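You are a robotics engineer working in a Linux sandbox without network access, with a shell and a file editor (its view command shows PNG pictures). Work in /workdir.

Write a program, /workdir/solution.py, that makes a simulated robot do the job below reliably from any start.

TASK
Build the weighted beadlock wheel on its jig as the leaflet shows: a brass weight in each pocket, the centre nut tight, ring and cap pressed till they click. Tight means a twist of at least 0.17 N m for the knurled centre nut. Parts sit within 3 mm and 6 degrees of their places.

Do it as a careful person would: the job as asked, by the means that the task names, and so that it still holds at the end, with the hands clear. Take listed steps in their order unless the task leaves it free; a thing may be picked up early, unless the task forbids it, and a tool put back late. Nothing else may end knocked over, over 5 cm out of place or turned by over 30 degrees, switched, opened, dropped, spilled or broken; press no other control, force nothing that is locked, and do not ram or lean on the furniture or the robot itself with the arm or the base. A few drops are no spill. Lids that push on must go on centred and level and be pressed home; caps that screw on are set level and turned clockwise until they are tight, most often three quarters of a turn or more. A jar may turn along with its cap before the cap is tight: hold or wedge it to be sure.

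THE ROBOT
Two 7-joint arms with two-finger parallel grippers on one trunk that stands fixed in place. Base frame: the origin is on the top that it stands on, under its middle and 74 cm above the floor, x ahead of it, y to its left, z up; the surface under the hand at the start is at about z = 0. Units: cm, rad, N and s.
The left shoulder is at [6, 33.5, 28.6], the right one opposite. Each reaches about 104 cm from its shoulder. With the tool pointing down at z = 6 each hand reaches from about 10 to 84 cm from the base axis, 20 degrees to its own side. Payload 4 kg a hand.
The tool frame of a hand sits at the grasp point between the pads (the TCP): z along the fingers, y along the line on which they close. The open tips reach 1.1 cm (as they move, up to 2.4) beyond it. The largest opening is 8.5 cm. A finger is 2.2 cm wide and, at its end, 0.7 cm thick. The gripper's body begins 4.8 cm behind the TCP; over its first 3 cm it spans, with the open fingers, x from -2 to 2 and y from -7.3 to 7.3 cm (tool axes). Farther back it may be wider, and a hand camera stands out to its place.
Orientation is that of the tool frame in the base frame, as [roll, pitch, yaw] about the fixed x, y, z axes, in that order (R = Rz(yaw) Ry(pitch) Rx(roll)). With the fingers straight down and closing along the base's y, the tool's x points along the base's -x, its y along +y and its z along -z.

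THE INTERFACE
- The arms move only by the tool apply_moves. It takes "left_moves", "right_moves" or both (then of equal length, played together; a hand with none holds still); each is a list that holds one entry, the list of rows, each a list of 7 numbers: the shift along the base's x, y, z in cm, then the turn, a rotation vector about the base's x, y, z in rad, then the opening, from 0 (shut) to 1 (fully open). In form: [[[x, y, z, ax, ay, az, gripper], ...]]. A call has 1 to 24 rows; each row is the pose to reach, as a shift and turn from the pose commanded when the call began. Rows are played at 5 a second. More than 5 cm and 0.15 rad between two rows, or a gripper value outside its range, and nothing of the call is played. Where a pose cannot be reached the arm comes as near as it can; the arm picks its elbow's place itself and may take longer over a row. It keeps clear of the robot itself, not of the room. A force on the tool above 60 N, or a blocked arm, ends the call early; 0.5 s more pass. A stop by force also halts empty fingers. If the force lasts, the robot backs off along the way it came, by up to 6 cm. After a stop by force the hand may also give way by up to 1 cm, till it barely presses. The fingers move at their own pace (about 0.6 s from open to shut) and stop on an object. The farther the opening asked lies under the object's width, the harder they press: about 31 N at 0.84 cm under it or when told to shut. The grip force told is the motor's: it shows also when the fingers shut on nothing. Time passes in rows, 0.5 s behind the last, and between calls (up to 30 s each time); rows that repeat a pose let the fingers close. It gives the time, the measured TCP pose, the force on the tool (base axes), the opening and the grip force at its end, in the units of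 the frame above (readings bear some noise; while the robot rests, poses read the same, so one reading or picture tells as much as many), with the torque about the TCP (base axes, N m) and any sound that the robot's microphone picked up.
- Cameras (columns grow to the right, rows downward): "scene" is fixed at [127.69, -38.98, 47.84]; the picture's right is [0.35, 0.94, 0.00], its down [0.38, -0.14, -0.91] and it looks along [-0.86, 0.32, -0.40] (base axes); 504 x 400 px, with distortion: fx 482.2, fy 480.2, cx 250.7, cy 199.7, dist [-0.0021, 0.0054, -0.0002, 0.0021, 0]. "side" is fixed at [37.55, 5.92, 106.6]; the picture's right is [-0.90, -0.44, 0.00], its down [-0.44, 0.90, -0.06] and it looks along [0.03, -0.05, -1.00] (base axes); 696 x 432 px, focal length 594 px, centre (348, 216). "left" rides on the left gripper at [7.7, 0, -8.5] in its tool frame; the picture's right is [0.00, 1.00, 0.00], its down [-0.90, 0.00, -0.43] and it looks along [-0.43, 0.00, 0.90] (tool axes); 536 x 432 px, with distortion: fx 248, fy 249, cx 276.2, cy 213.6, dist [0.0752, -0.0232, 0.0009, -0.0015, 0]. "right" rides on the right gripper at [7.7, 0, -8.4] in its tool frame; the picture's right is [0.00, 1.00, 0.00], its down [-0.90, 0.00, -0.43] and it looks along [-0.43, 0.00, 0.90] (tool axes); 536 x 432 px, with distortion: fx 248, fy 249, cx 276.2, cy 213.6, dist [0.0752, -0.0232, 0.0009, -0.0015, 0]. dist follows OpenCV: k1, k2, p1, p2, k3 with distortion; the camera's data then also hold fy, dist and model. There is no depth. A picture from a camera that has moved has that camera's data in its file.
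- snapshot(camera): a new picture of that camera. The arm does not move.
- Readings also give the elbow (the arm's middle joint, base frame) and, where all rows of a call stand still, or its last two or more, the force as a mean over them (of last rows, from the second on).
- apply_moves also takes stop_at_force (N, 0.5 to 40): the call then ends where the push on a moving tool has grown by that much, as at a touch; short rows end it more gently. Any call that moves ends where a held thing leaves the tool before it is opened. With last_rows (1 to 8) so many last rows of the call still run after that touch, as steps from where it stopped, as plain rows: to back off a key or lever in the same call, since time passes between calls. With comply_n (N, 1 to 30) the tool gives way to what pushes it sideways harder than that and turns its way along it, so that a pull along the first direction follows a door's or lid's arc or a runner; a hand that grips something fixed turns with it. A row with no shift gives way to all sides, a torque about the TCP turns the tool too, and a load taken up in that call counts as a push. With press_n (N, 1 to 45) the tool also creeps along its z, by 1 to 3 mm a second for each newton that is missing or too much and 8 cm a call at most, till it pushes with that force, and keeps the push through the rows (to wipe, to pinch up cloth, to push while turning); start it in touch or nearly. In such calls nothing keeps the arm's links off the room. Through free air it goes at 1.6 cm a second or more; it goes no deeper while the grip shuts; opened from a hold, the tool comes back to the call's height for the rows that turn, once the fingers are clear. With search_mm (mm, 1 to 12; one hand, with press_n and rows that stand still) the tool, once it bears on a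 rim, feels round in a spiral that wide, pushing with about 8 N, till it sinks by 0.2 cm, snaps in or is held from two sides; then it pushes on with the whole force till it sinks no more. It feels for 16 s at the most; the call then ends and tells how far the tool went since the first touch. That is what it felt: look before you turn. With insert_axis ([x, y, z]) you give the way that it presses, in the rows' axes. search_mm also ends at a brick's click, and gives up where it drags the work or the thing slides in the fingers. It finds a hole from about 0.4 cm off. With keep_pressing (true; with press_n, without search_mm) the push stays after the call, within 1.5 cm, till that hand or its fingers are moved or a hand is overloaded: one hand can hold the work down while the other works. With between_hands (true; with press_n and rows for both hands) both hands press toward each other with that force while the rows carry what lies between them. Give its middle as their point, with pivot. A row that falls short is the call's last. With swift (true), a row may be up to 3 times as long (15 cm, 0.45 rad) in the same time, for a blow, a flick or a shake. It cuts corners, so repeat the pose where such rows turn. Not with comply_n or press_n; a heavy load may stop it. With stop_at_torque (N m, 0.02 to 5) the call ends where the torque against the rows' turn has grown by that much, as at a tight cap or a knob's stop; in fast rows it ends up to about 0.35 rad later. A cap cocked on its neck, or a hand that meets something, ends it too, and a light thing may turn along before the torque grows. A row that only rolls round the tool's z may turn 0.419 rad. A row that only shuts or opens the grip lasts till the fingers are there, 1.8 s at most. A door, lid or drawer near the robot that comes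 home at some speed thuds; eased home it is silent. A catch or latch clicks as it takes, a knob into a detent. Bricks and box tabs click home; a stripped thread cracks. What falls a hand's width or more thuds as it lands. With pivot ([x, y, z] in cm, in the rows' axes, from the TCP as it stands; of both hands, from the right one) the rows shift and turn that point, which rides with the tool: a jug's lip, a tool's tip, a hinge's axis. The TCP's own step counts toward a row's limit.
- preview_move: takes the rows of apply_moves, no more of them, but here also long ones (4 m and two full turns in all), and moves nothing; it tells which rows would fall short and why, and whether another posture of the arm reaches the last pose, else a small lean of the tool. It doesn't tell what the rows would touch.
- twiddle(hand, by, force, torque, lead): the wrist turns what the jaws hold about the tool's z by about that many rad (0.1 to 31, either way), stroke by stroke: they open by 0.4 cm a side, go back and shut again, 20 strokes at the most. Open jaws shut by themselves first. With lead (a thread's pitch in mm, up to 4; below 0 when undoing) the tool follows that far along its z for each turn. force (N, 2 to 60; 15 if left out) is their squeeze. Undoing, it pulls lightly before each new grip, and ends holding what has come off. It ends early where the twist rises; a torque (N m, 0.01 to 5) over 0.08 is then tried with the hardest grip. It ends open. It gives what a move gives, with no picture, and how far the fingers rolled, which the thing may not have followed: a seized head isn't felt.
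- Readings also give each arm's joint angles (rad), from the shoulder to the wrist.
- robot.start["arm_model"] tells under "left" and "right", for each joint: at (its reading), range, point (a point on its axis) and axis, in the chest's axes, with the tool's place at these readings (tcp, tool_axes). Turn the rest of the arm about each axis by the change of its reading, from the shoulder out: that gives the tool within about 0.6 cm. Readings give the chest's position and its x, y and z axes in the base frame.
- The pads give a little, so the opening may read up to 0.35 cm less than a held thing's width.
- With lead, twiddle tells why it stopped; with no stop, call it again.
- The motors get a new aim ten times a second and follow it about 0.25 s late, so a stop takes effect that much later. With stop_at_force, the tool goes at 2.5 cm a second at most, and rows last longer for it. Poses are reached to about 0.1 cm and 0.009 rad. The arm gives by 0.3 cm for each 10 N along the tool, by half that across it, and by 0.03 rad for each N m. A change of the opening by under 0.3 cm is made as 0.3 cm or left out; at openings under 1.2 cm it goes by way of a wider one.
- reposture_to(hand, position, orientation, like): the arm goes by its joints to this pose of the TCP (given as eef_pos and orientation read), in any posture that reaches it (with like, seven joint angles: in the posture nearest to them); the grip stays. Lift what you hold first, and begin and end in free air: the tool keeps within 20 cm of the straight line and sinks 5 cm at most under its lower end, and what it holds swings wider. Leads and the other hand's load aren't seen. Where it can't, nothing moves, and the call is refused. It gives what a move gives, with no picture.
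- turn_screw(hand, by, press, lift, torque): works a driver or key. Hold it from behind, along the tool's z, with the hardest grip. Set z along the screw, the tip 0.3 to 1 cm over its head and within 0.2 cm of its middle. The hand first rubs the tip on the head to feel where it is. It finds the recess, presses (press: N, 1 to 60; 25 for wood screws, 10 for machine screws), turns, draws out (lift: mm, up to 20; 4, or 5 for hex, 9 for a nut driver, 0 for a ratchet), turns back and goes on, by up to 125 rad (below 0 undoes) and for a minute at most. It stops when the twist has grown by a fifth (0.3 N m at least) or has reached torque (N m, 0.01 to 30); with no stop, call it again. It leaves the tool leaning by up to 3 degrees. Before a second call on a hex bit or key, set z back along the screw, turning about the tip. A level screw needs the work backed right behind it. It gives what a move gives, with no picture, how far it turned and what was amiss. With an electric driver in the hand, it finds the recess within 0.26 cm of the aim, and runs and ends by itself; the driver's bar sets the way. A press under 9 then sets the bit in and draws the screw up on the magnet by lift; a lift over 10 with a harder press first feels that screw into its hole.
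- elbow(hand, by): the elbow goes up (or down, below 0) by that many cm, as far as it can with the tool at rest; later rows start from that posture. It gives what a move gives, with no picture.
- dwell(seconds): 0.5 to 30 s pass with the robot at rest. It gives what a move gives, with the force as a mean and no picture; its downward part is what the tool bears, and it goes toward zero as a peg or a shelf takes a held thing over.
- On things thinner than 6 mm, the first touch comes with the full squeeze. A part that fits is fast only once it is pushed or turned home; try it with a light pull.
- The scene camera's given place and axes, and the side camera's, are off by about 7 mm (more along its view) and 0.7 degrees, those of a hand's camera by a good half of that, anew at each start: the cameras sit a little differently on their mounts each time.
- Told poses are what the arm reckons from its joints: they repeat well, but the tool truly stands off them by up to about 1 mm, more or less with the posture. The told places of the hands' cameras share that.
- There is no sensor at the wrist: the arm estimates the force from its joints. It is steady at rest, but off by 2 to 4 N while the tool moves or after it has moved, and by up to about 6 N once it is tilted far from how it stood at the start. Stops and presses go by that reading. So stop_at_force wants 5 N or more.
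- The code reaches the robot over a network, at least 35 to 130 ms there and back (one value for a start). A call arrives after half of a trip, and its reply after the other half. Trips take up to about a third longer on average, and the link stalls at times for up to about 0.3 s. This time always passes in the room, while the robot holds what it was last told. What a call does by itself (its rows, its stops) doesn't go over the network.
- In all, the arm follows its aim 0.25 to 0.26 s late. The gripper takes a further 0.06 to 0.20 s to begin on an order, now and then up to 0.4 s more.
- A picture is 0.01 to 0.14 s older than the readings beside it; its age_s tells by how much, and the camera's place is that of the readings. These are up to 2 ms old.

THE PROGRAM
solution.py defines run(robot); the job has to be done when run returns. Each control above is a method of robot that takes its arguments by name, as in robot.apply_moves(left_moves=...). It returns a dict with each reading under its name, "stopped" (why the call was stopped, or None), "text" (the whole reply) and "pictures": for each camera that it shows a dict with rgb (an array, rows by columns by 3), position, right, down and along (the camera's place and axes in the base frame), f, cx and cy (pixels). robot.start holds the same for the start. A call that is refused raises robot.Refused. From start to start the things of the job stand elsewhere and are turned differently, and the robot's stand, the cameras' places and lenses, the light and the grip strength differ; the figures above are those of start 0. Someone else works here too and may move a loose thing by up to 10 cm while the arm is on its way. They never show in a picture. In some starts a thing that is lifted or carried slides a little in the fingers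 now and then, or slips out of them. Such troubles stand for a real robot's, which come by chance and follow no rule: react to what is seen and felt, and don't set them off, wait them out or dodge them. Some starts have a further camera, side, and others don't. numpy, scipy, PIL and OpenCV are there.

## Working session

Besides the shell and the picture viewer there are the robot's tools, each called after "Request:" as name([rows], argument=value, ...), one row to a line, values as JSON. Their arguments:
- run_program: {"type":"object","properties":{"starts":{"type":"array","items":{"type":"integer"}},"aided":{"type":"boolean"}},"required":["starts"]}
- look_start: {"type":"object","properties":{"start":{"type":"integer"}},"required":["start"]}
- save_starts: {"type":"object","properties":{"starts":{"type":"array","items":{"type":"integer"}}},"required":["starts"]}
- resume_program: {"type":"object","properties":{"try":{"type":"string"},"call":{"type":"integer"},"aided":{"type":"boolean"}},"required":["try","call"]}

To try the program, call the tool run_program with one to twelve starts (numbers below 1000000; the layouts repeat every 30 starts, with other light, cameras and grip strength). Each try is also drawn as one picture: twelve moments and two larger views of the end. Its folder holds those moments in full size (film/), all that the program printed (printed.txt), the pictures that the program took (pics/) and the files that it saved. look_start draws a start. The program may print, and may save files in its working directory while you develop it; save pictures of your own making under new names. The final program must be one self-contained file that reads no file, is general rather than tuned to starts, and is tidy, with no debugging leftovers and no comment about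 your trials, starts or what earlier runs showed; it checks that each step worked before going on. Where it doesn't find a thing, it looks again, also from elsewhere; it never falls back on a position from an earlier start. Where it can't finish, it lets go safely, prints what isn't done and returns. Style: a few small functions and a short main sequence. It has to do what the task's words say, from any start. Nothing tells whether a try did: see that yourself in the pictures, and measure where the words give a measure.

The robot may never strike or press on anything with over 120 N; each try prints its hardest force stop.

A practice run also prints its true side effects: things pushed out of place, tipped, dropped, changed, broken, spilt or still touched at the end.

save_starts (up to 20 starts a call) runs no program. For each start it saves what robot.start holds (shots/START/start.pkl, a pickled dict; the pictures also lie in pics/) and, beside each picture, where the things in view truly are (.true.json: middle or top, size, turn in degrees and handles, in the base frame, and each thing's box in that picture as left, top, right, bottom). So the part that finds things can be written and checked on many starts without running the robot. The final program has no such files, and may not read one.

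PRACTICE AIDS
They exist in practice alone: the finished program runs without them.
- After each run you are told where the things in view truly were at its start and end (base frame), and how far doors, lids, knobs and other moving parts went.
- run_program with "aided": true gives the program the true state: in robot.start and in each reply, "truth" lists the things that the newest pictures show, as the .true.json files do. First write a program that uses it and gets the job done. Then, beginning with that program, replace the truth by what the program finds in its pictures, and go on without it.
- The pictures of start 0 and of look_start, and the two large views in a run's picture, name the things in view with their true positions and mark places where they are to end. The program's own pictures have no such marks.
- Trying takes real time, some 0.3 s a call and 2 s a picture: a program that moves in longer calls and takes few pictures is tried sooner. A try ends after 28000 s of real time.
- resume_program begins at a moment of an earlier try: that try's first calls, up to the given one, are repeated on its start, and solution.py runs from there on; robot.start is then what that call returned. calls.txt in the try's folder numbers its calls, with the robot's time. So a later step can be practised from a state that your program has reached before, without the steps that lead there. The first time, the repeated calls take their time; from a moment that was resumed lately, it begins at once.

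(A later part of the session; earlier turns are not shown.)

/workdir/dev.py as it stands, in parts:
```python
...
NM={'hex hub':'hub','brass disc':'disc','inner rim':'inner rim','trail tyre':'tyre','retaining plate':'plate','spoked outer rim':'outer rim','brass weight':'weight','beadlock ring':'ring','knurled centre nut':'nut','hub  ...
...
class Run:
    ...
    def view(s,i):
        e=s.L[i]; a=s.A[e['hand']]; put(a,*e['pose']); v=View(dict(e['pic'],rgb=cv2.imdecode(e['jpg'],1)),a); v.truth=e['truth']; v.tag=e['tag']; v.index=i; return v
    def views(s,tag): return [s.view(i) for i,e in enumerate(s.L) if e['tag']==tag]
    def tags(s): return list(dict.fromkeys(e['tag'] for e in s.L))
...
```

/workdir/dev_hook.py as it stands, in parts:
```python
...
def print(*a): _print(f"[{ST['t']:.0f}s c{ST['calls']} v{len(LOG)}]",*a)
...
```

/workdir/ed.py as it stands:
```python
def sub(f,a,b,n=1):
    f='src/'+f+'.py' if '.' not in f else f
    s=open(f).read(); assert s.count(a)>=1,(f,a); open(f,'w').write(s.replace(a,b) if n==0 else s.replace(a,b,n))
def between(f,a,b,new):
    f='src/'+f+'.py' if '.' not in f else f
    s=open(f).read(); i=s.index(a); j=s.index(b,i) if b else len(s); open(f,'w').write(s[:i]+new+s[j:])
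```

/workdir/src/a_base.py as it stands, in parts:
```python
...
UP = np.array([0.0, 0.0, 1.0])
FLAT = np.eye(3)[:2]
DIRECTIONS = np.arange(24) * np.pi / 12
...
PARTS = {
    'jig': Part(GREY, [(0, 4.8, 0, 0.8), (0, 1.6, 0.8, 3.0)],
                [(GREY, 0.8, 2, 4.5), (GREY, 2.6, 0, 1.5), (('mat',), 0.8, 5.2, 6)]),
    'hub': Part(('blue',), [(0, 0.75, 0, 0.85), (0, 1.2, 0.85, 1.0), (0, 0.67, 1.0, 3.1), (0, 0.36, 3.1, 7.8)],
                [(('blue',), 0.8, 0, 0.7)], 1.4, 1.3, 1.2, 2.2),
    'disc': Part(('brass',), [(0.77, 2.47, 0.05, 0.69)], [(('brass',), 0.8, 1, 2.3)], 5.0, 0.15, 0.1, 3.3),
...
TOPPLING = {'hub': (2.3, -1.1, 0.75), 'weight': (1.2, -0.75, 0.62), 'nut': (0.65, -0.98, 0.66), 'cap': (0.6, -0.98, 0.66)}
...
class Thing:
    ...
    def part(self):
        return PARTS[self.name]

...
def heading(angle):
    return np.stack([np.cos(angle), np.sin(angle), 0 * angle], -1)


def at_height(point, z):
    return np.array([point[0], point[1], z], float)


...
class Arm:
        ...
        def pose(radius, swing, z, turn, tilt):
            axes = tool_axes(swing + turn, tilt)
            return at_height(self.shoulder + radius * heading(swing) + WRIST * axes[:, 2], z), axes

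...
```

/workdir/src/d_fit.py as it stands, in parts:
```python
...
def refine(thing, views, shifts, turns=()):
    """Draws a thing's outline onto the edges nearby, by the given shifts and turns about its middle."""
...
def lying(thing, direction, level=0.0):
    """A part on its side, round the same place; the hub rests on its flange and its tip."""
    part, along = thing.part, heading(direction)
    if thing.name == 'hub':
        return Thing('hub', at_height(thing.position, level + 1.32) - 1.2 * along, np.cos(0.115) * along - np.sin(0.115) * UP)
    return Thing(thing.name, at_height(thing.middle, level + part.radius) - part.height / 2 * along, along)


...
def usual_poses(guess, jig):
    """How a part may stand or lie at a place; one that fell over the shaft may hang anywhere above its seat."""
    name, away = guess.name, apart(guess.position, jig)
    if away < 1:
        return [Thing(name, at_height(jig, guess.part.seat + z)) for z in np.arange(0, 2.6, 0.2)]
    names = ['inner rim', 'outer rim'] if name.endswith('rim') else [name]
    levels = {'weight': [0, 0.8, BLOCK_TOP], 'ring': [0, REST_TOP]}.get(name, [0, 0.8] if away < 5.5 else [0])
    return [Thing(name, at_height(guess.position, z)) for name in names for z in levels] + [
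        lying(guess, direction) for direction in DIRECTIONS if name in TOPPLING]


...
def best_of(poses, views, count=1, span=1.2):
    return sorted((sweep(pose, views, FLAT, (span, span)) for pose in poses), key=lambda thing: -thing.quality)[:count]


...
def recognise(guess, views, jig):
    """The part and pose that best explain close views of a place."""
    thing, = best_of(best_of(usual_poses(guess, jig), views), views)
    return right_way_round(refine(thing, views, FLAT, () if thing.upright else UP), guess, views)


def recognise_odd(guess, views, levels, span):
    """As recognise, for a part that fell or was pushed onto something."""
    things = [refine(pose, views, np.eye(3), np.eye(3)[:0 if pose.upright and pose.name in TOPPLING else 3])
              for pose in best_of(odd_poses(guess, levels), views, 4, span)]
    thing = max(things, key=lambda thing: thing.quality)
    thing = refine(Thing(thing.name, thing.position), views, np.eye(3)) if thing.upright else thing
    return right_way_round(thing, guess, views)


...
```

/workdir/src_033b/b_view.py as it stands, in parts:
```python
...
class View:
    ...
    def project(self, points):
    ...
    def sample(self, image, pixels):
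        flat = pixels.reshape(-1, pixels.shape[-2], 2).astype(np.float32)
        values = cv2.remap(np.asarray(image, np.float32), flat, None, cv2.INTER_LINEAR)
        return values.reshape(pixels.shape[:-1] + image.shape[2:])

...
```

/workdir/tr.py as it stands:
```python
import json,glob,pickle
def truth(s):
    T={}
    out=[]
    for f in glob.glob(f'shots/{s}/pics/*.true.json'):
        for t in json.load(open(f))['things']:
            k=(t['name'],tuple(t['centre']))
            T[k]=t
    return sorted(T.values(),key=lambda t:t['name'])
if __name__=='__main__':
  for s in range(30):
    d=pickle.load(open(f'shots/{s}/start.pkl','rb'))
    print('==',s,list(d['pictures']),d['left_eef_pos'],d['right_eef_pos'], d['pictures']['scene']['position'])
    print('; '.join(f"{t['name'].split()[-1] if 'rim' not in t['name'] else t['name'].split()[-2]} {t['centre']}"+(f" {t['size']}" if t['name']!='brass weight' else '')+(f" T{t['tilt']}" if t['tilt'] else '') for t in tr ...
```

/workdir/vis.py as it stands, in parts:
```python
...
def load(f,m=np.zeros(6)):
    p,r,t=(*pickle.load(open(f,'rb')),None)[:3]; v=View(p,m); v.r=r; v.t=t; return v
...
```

```bash
cd /workdir; cat > t_a.py <<'E'
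import pickle,numpy as np
res=pickle.load(open('odd.pkl','rb'))
pl=[r for r in res if r[3]]
for n in sorted({r[2] for r in pl}):
    x=np.array([(r[5],r[8]/r[5]) for r in pl if r[2]==n]); print(n,len(x),'q',x[:,0].min().round(2),'ratio max',np.sort(x[:,1])[::-1][:4].round(2))
print('mean t',np.mean([r[-1] for r in res]))
for r in res:
    if (not r[3] and (r[8]/r[5]>1.04 or r[6]>0.35)) or r[8]/r[5]>1.1: print(r[0],r[1],r[2],'PLAIN' if r[3] else '',f'T{r[4]} | u q{r[5]:.2f} e{r[6]:.2f} t{r[7]:.0f} | o q{r[8]:.2f} e{r[9]:.2f} t{r[10]:.0f} | {r[8]/r[5]:.2f}')
E
python t_a.py
```

```text
cap 3 q 0.55 ratio max [1.   1.   0.99]
disc 4 q 0.59 ratio max [1.   1.   0.98 0.98]
hub 20 q 0.26 ratio max [1.04 1.04 1.01 1.01]
inner rim 5 q 0.51 ratio max [1.04 1.02 1.01 1.  ]
nut 4 q 0.4 ratio max [0.99 0.99 0.97 0.5 ]
outer rim 8 q 0.49 ratio max [1.02 1.02 1.01 1.01]
plate 6 q 0.6 ratio max [1.04 1.01 1.01 1.  ]
ring 4 q 0.57 ratio max [1.02 1.01 1.   1.  ]
tyre 5 q 0.46 ratio max [1.11 1.02 1.02 1.01]
weight 27 q 0.44 ratio max [1.05 1.02 1.02 1.02]
mean t 4.747104997220247
030_start193 44 inner rim  TNone | u q0.49 e9.00 t0 | o q0.38 e9.00 t0 | 0.77
030_start194 98 outer rim  TNone | u q0.05 e9.00 t0 | o q0.03 e9.00 t0 | 0.73
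030_start198 46 inner rim  TNone | u q0.49 e9.00 t0 | o q0.39 e9.00 t0 | 0.80
030_start199 42 inner rim  TNone | u q0.53 e9.00 t0 | o q0.42 e9.00 t0 | 0.79
030_start200 44 disc  TNone | u q0.00 e9.00 t0 | o q0.00 e9.00 t0 | nan
030_start200 71 inner rim  TNone | u q0.50 e9.00 t0 | o q0.38 e9.00 t0 | 0.76
030_start200 137 weight  T90 | u q0.32 e0.15 t90 | o q0.35 e0.13 t89 | 1.11
030_start203 42 inner rim  TNone | u q0.48 e9.00 t0 | o q0.38 e9.00 t0 | 0.79
030_start206 123 tyre  TNone | u q0.03 e9.00 t0 | o q0.04 e9.00 t0 | 1.41
030_start207 42 inner rim  TNone | u q0.50 e9.00 t0 | o q0.38 e9.00 t0 | 0.78
030_start207 120 tyre PLAIN T0 | u q0.46 e0.07 t0 | o q0.51 e0.16 t0 | 1.11
030_start208 43 weight  TNone | u q0.22 e9.00 t0 | o q0.23 e9.00 t0 | 1.00
030_start208 51 weight  TNone | u q0.20 e9.00 t0 | o q0.21 e9.00 t0 | 1.05
030_start208 59 weight  TNone | u q0.20 e9.00 t0 | o q0.21 e9.00 t0 | 1.04
030_start208 63 weight  TNone | u q0.35 e9.00 t0 | o q0.35 e9.00 t0 | 0.99
030_start208 71 weight  TNone | u q0.36 e9.00 t0 | o q0.30 e9.00 t0 | 0.85
030_start208 79 weight  TNone | u q0.24 e9.00 t0 | o q0.20 e9.00 t0 | 0.82
030_start208 87 weight  TNone | u q0.31 e9.00 t0 | o q0.25 e9.00 t0 | 0.80
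030_start208 95 weight  TNone | u q0.24 e9.00 t0 | o q0.22 e9.00 t0 | 0.91
030_start208 103 weight  TNone | u q0.35 e9.00 t0 | o q0.21 e9.00 t0 | 0.60
030_start208 111 weight  TNone | u q0.22 e9.00 t0 | o q0.19 e9.00 t0 | 0.86
030_start208 119 weight  TNone | u q0.33 e9.00 t0 | o q0.31 e9.00 t0 | 0.95
030_start208 127 weight  TNone | u q0.27 e9.00 t0 | o q0.19 e9.00 t0 | 0.72
030_start208 135 weight  TNone | u q0.22 e9.00 t0 | o q0.31 e9.00 t0 | 1.42
030_start208 159 weight  TNone | u q0.22 e9.00 t0 | o q0.22 e9.00 t0 | 1.04
030_start208 163 weight  TNone | u q0.23 e9.00 t0 | o q0.20 e9.00 t0 | 0.90
030_start208 167 weight  TNone | u q0.20 e9.00 t0 | o q0.21 e9.00 t0 | 1.09
030_start208 174 inner rim  TNone | u q0.51 e9.00 t0 | o q0.38 e9.00 t0 | 0.75
033_start210 32 weight  T0 | u q0.41 e0.41 t0 | o q0.46 e0.23 t0 | 1.12
033_start210 52 weight  T90 | u q0.29 e0.60 t0 | o q0.34 e0.36 t79 | 1.17
033_start210 55 weight  T90 | u q0.29 e0.59 t0 | o q0.34 e0.29 t81 | 1.16
033_start210 58 weight  T90 | u q0.29 e0.58 t0 | o q0.34 e0.38 t95 | 1.15
033_start210 61 weight  T90 | u q0.28 e0.57 t0 | o q0.36 e0.20 t88 | 1.27
033_start210 64 weight  T90 | u q0.29 e0.55 t0 | o q0.36 e0.30 t79 | 1.25
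033_start210 67 weight  T90 | u q0.29 e0.57 t0 | o q0.36 e0.39 t78 | 1.25
033_start211 42 inner rim  TNone | u q0.54 e9.00 t0 | o q0.43 e9.00 t0 | 0.80
033_start211 94 weight  T90 | u q0.39 e0.12 t90 | o q0.41 e0.29 t104 | 1.06
033_start211 123 outer rim  TNone | u q0.00 e9.00 t0 | o q0.00 e9.00 t0 | inf
033_start211 201 outer rim  TNone | u q0.11 e9.00 t0 | o q0.12 e9.00 t0 | 1.05
033_start212 42 inner rim  TNone | u q0.49 e9.00 t0 | o q0.37 e9.00 t0 | 0.75
033_start212 64 inner rim  TNone | u q0.50 e9.00 t0 | o q0.37 e9.00 t0 | 0.74
033_start212 122 weight  T90 | u q0.37 e0.09 t90 | o q0.40 e0.09 t89 | 1.08
033_start212 158 weight  T90 | u q0.33 e0.14 t90 | o q0.36 e0.23 t86 | 1.11
033_start212 189 weight  T0 | u q0.08 e5.04 t90 | o q0.06 e3.30 t79 | 0.86
033_start212 211 weight  T0 | u q0.11 e5.11 t90 | o q0.10 e2.50 t95 | 0.93
033_start213 59 hub  TNone | u q0.32 e9.00 t0 | o q0.29 e9.00 t0 | 0.90
033_start213 61 hub  TNone | u q0.34 e9.00 t0 | o q0.31 e9.00 t0 | 0.92
033_start213 63 hub  TNone | u q0.31 e9.00 t0 | o q0.28 e9.00 t0 | 0.90
033_start213 65 hub  TNone | u q0.31 e9.00 t0 | o q0.28 e9.00 t0 | 0.90
033_start213 67 hub  TNone | u q0.33 e9.00 t0 | o q0.27 e9.00 t0 | 0.81
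033_start214 42 inner rim  TNone | u q0.51 e9.00 t0 | o q0.40 e9.00 t0 | 0.79
033_start214 91 weight  T90 | u q0.38 e0.23 t90 | o q0.41 e0.25 t100 | 1.07
033_start214 203 plate  T16 | u q0.38 e0.59 t0 | o q0.67 e0.11 t15 | 1.76
033_start214 206 plate  T16 | u q0.38 e0.59 t0 | o q0.68 e0.12 t15 | 1.80
033_start214 209 plate  T16 | u q0.38 e0.59 t0 | o q0.67 e0.09 t15 | 1.77
033_start214 212 plate  T16 | u q0.37 e0.59 t0 | o q0.66 e0.12 t15 | 1.79
033_start214 215 plate  T16 | u q0.35 e0.61 t0 | o q0.65 e0.13 t16 | 1.84
033_start214 218 plate  T16 | u q0.36 e0.62 t0 | o q0.64 e0.18 t15 | 1.77
033_start215 46 inner rim  TNone | u q0.47 e9.00 t0 | o q0.37 e9.00 t0 | 0.77
033_start215 93 weight  T90 | u q0.33 e0.12 t90 | o q0.37 e0.11 t87 | 1.11
033_start217 125 weight  T90 | u q0.28 e0.21 t90 | o q0.30 e0.49 t99 | 1.09
033_start217 171 weight  T90 | u q0.35 e0.13 t90 | o q0.39 e0.14 t87 | 1.10
033_start217 199 weight  T90 | u q0.30 e0.19 t90 | o q0.34 e0.17 t89 | 1.13
033_start217 203 weight  T90 | u q0.33 e0.11 t90 | o q0.36 e0.09 t96 | 1.09
033_start217 213 weight  T90 | u q0.30 e0.19 t90 | o q0.33 e0.41 t109 | 1.13
033_start217 217 weight  T90 | u q0.24 e0.18 t90 | o q0.26 e0.21 t90 | 1.06
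033_start217 241 weight  T90 | u q0.39 e0.08 t90 | o q0.41 e0.11 t92 | 1.04
033_start217 245 weight  T90 | u q0.34 e0.11 t90 | o q0.36 e0.13 t86 | 1.07
033_start217 253 weight  T90 | u q0.31 e0.08 t90 | o q0.36 e0.21 t88 | 1.15
033_start217 257 weight  T90 | u q0.34 e0.06 t90 | o q0.39 e0.17 t94 | 1.17
033_start217 329 ring  T21 | u q0.29 e0.41 t0 | o q0.12 e1.73 t36 | 0.43
033_start217 332 ring  T33 | u q0.17 e0.77 t180 | o q0.13 e0.88 t36 | 0.75
033_start217 350 ring  T33 | u q0.24 e1.54 t0 | o q0.61 e0.18 t34 | 2.56
033_start217 353 ring  T32 | u q0.25 e1.54 t0 | o q0.08 e1.21 t37 | 0.30
033_start217 355 ring  T32 | u q0.26 e1.53 t0 | o q0.62 e0.18 t33 | 2.40
033_start217 358 ring  T25 | u q0.28 e1.19 t0 | o q0.11 e1.07 t35 | 0.38
033_start217 361 ring  T25 | u q0.31 e1.20 t0 | o q0.67 e0.13 t26 | 2.12
033_start218 39 weight  TNone | u q0.18 e9.00 t0 | o q0.25 e9.00 t0 | 1.35
033_start218 50 inner rim  TNone | u q0.51 e9.00 t0 | o q0.41 e9.00 t0 | 0.80
033_start218 178 nut  TNone | u q0.15 e9.00 t0 | o q0.15 e9.00 t0 | 1.04
033_start218 213 nut  TNone | u q0.14 e9.00 t0 | o q0.17 e9.00 t0 | 1.15
033_start218 215 nut  TNone | u q0.15 e9.00 t0 | o q0.14 e9.00 t0 | 0.95
033_start218 217 nut  TNone | u q0.00 e9.00 t0 | o q0.00 e9.00 t0 | nan
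033_start218 235 nut  TNone | u q0.00 e9.00 t0 | o q0.00 e9.00 t0 | nan
033_start218 237 nut  TNone | u q0.15 e9.00 t0 | o q0.16 e9.00 t0 | 1.09
033_start218 239 nut  TNone | u q0.00 e9.00 t0 | o q0.00 e9.00 t0 | nan
033_start218 257 nut  TNone | u q0.15 e9.00 t0 | o q0.15 e9.00 t0 | 0.98
033_start218 259 nut  TNone | u q0.16 e9.00 t0 | o q0.14 e9.00 t0 | 0.90
033_start218 261 nut  TNone | u q0.15 e9.00 t0 | o q0.16 e9.00 t0 | 1.05
033_start229 66 inner rim  TNone | u q0.54 e9.00 t0 | o q0.40 e9.00 t0 | 0.74
033_start229 88 inner rim  TNone | u q0.52 e9.00 t0 | o q0.43 e9.00 t0 | 0.83
033_start229 342 cap  T90 | u q0.12 e8.25 t90 | o q0.06 e7.80 t83 | 0.56
033_start229 362 cap  T90 | u q0.00 e10.47 t180 | o q0.00 e9.71 t0 | nan
033_start229 380 cap  T90 | u q0.00 e10.54 t0 | o q0.00 e9.03 t0 | nan
033_start229 398 cap  T90 | u q0.09 e8.23 t90 | o q0.06 e7.21 t88 | 0.73
033_start230 46 inner rim  TNone | u q0.50 e9.00 t0 | o q0.34 e9.00 t0 | 0.69
033_start230 178 ring  T153 | u q0.29 e1.33 t180 | o q0.70 e0.18 t29 | 2.37
033_start230 181 ring  T155 | u q0.32 e1.20 t180 | o q0.11 e1.13 t34 | 0.35
033_start230 183 ring  T155 | u q0.34 e1.24 t180 | o q0.72 e0.15 t26 | 2.16
033_start230 185 ring  T155 | u q0.34 e1.20 t180 | o q0.73 e0.18 t25 | 2.15
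033_start230 187 ring  T155 | u q0.34 e1.23 t180 | o q0.73 e0.20 t25 | 2.12
033_start230 189 ring  T155 | u q0.34 e1.21 t180 | o q0.73 e0.18 t26 | 2.16
033_start29 149 plate  TNone | u q0.00 e9.00 t0 | o q0.00 e9.00 t0 | inf
033_start29 201 outer rim  TNone | u q0.09 e9.00 t0 | o q0.08 e9.00 t0 | 0.88
033_start29 219 outer rim  TNone | u q0.10 e9.00 t0 | o q0.10 e9.00 t0 | 1.01
033_start29 221 outer rim  TNone | u q0.09 e9.00 t0 | o q0.08 e9.00 t0 | 0.84
033_start29 223 outer rim  TNone | u q0.09 e9.00 t0 | o q0.09 e9.00 t0 | 0.99
033_start29 241 outer rim  T0 | u q0.25 e1.51 t0 | o q0.45 e0.15 t0 | 1.80
033_start29 246 outer rim  T21 | u q0.32 e1.03 t0 | o q0.48 e0.16 t22 | 1.50/workdir/t_a.py:8: RuntimeWarning: invalid value encountered in scalar divide
  if (not r[3] and (r[8]/r[5]>1.04 or r[6]>0.35)) or r[8]/r[5]>1.1: print(r[0],r[1],r[2],'PLAIN' if r[3] else '',f'T{r[4]} | u q{r[5]:.2f} e{r[6]:.2f} t{r[7]:.0f} | o q{r[8]:.2f} e{r[9]:.2f} t{r[10]:.0f} | {r[8]/r[5]:.2f}')
/workdir/t_a.py:8: RuntimeWarning: divide by zero encountered in scalar divide
  if (not r[3] and (r[8]/r[5]>1.04 or r[6]>0.35)) or r[8]/r[5]>1.1: print(r[0],r[1],r[2],'PLAIN' if r[3] else '',f'T{r[4]} | u q{r[5]:.2f} e{r[6]:.2f} t{r[7]:.0f} | o q{r[8]:.2f} e{r[9]:.2f} t{r[10]:.0f} | {r[8]/r[5]:.2f}')
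```

```bash
cd /workdir; cat > t_e.py <<'E'
from ed import *
sub('d_fit',"lying(guess, direction) for direction in DIRECTIONS if name in TOPPLING]","lying(guess, direction, z) for direction in DIRECTIONS if name in TOPPLING for z in {0, 0.8 * (away < 5.5)}]")
sub('d_fit',"""    things = [refine(pose, views, np.eye(3), np.eye(3)[:0 if pose.upright and pose.name in TOPPLING else 3])
""","""    things = [refine(pose, views, np.eye(3), FLAT if pose.name not in TOPPLING else () if pose.upright else UP)
""")
E
python t_e.py; cat > t_a.py <<'E'
exec(open('dev.py').read())
def amp(ring,views):
    angles = np.arange(144) * np.pi / 72
    heads = ring.position + 2.53 * heading(angles) + ring.part.height * UP
    return [abs(np.mean(np.exp(12j * angles) * view.sample(view.tone, view.project(heads))[:, 1])) for view in views]
for d in sorted(glob.glob('runs/033_*')+glob.glob('runs/030_*')+glob.glob('runs/029_*')):
    R=Run(d)
    for tag in [t for t in R.tags() if t.startswith('close ring')]:
        V=R.views(tag)[:2]; p=np.array([float(x) for x in tag.split()[-3:]]); c=[t for t in V[0].truth if t['name']=='beadlock ring']
        if c and c[0]['tilt'] in (0,1,180,179):
            t=refine(best_of(usual_poses(Thing('ring',p),R.A['left'].jig),V)[0],V,FLAT); print(f"T{c[0]['tilt']}",np.array(amp(t,V)),end=' ')
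E
timeout 500 python t_a.py
```

```text
T0 [0.74 0.8 ] T0 [0.93 0.75] T0 [0.65 0.48] T0 [0.63 0.9 ] T0 [0.9  0.77] T0 [0.87 0.74] T0 [0.45 0.73] T0 [0.77 0.67] T0 [0.78 0.63] T0 [0.7  0.66] T0 [0.78 0.87] T0 [0.7  0.87] T0 [0.83 0.89] T0 [0.75 0.64] T0 [0.97 0.63] T0 [0.67 0.82] T0 [0.81 0.72] T0 [0.98 0.61] T0 [0.85 0.65] T0 [0.71 0.89] T0 [0.77 0.58] T180 [0.01 0.01] T0 [0.72 0.78] T0 [0.7  0.88] T0 [0.63 0.75] T0 [0.73 0.84] T0 [0.71 0.99] T0 [1.   0.71] 
```

```bash
cd /workdir; cat > t_b.py <<'E'
exec(open('dev.py').read())
LV={'weight':(5.8,6.6),'nut':(8.15,8.65,9.15),'cap':(8.15,8.65,9.15)}
def test(s,V,name,jig):
    t0=time.time(); g=Thing(name,at_height(jig,PARTS[name].seat))
    o=recognise_odd(g,V,LV[name],2.4 if name=='weight' else 5); u=recognise(g,V,jig)
    c=[(t['centre'],t['tilt']) for t in V[0].truth if NM[t['name']]==name and t['centre'][2]>6.5]
    print(s,V[0].index,name,'odd',o.middle,o.axis,f'q{o.quality:.2f}','shaft',u.position-jig,f'q{u.quality:.2f}',c,f'{time.time()-t0:.0f}s',flush=True)
for s,idx,names in (218,(180,192),('nut','cap')),(229,(344,),('cap',)),(212,(189,211),('weight',)):
    R=Run(f'runs/033_start{s}')
    for i in idx:
        for n in names: test(s,[R.view(i),R.view(i+1)],n,R.A[R.L[i]['hand']].jig)
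for s in 215,29,216:
    R=Run(f'runs/033_start{s}'); V=R.views('pockets')
    for i in 1,4: test(s,V[i:i+2],'weight',V[i].arm.jig)
E
timeout 550 python t_b.py
```

```text
218 180 nut odd [30.71  5.83  8.94] [0. 0. 1.] q0.46 shaft [0.34 0.83 9.7 ] q0.35 [([30.7, 5.9, 9.0], 0)] 14s
218 180 cap odd [31.04 12.13  9.47] [-0.28 -0.96  0.  ] q0.27 shaft [ 0.83  1.33 10.2 ] q0.13 [] 19s
218 192 nut odd [30.4  6.   9. ] [0. 0. 1.] q0.43 shaft [0.34 0.95 9.7 ] q0.35 [([30.4, 6.0, 9.0], 0)] 14s
218 192 cap odd [31.71 11.89  9.7 ] [-0.51 -0.86  0.  ] q0.31 shaft [ 0.99 -0.58 11.4 ] q0.13 [] 18s
229 344 cap odd [31.88 -3.88  9.29] [ 0.28 -0.96  0.  ] q0.33 shaft [ 0.84 -1.64 11.2 ] q0.13 [([32.0, -3.8, 9.3], 90)] 17s
212 189 weight odd [26.08  5.79  7.75] [0. 0. 1.] q0.46 shaft [0.61 0.72 6.6 ] q0.46 [([26.1, 5.7, 7.7], 178)] 1s
212 211 weight odd [26.07  5.78  7.74] [0. 0. 1.] q0.45 shaft [0.61 0.73 6.6 ] q0.45 [([26.1, 5.7, 7.7], 178)] 1s
215 59 weight odd [31.65 -5.6   7.16] [0. 0. 1.] q0.39 shaft [ 1.26 -0.71  5.8 ] q0.39 [] 1s
215 92 weight odd [31.82 -5.63  6.57] [0. 0. 1.] q0.46 shaft [ 1.32 -0.68  6.8 ] q0.37 [] 1s
29 85 weight odd [31.87  0.59  7.58] [0. 0. 1.] q0.46 shaft [1.27 0.52 6.8 ] q0.45 [] 1s
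29 133 weight odd [29.22 -0.32  7.  ] [0. 0. 1.] q0.57 shaft [-1.09  0.99  6.  ] q0.55 [] 1s
216 85 weight odd [ 26.85 -10.53   7.17] [0. 0. 1.] q0.40 shaft [ 1.3  -0.56  6.8 ] q0.39 [] 1s
216 103 weight odd [24.29 -9.29  6.93] [0. 0. 1.] q0.45 shaft [1.24 1.03 4.6 ] q0.42 [] 1s
```

```bash
cd /workdir; cat > t_a.py <<'E'
import re,glob,numpy as np,collections
Q=collections.defaultdict(list);B=collections.defaultdict(list)
for f in glob.glob('runs/02[3-9]*/log.txt')+glob.glob('runs/03*/log.txt'):
    for l in open(f):
        m=re.search(r'inspect .*-> ([a-z ]+)\[.* q([\d.]+) err\[(.*?)\]',l)
        if m:
            e=np.linalg.norm([float(x) for x in m[3].split()]); (Q if e<0.35 else B)[m[1]].append(float(m[2]))
for n in Q: print(n,len(Q[n]),sorted(Q[n])[:6],'BAD',sorted(B[n])[::-1][:8])
E
python t_a.py
```

```text
hub 55 [0.26, 0.26, 0.26, 0.27, 0.27, 0.27] BAD []
disc 69 [0.48, 0.5, 0.52, 0.52, 0.53, 0.54] BAD []
outer rim 72 [0.41, 0.44, 0.44, 0.44, 0.45, 0.46] BAD []
inner rim 43 [0.37, 0.4, 0.41, 0.42, 0.44, 0.46] BAD []
weight 327 [0.23, 0.24, 0.26, 0.27, 0.28, 0.29] BAD [0.47, 0.41, 0.35, 0.35, 0.34, 0.34, 0.32, 0.31]
plate 40 [0.52, 0.53, 0.56, 0.57, 0.57, 0.57] BAD [0.38, 0.38, 0.38, 0.37, 0.36, 0.35]
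tyre 37 [0.43, 0.45, 0.46, 0.47, 0.49, 0.5] BAD []
ring 43 [0.52, 0.53, 0.54, 0.54, 0.55, 0.57] BAD [0.34, 0.34, 0.34, 0.34, 0.32, 0.29, 0.28, 0.25]
nut 53 [0.29, 0.4, 0.42, 0.43, 0.43, 0.44] BAD [0.35, 0.35, 0.34, 0.34, 0.33]
cap 53 [0.23, 0.39, 0.39, 0.39, 0.48, 0.49] BAD []
```

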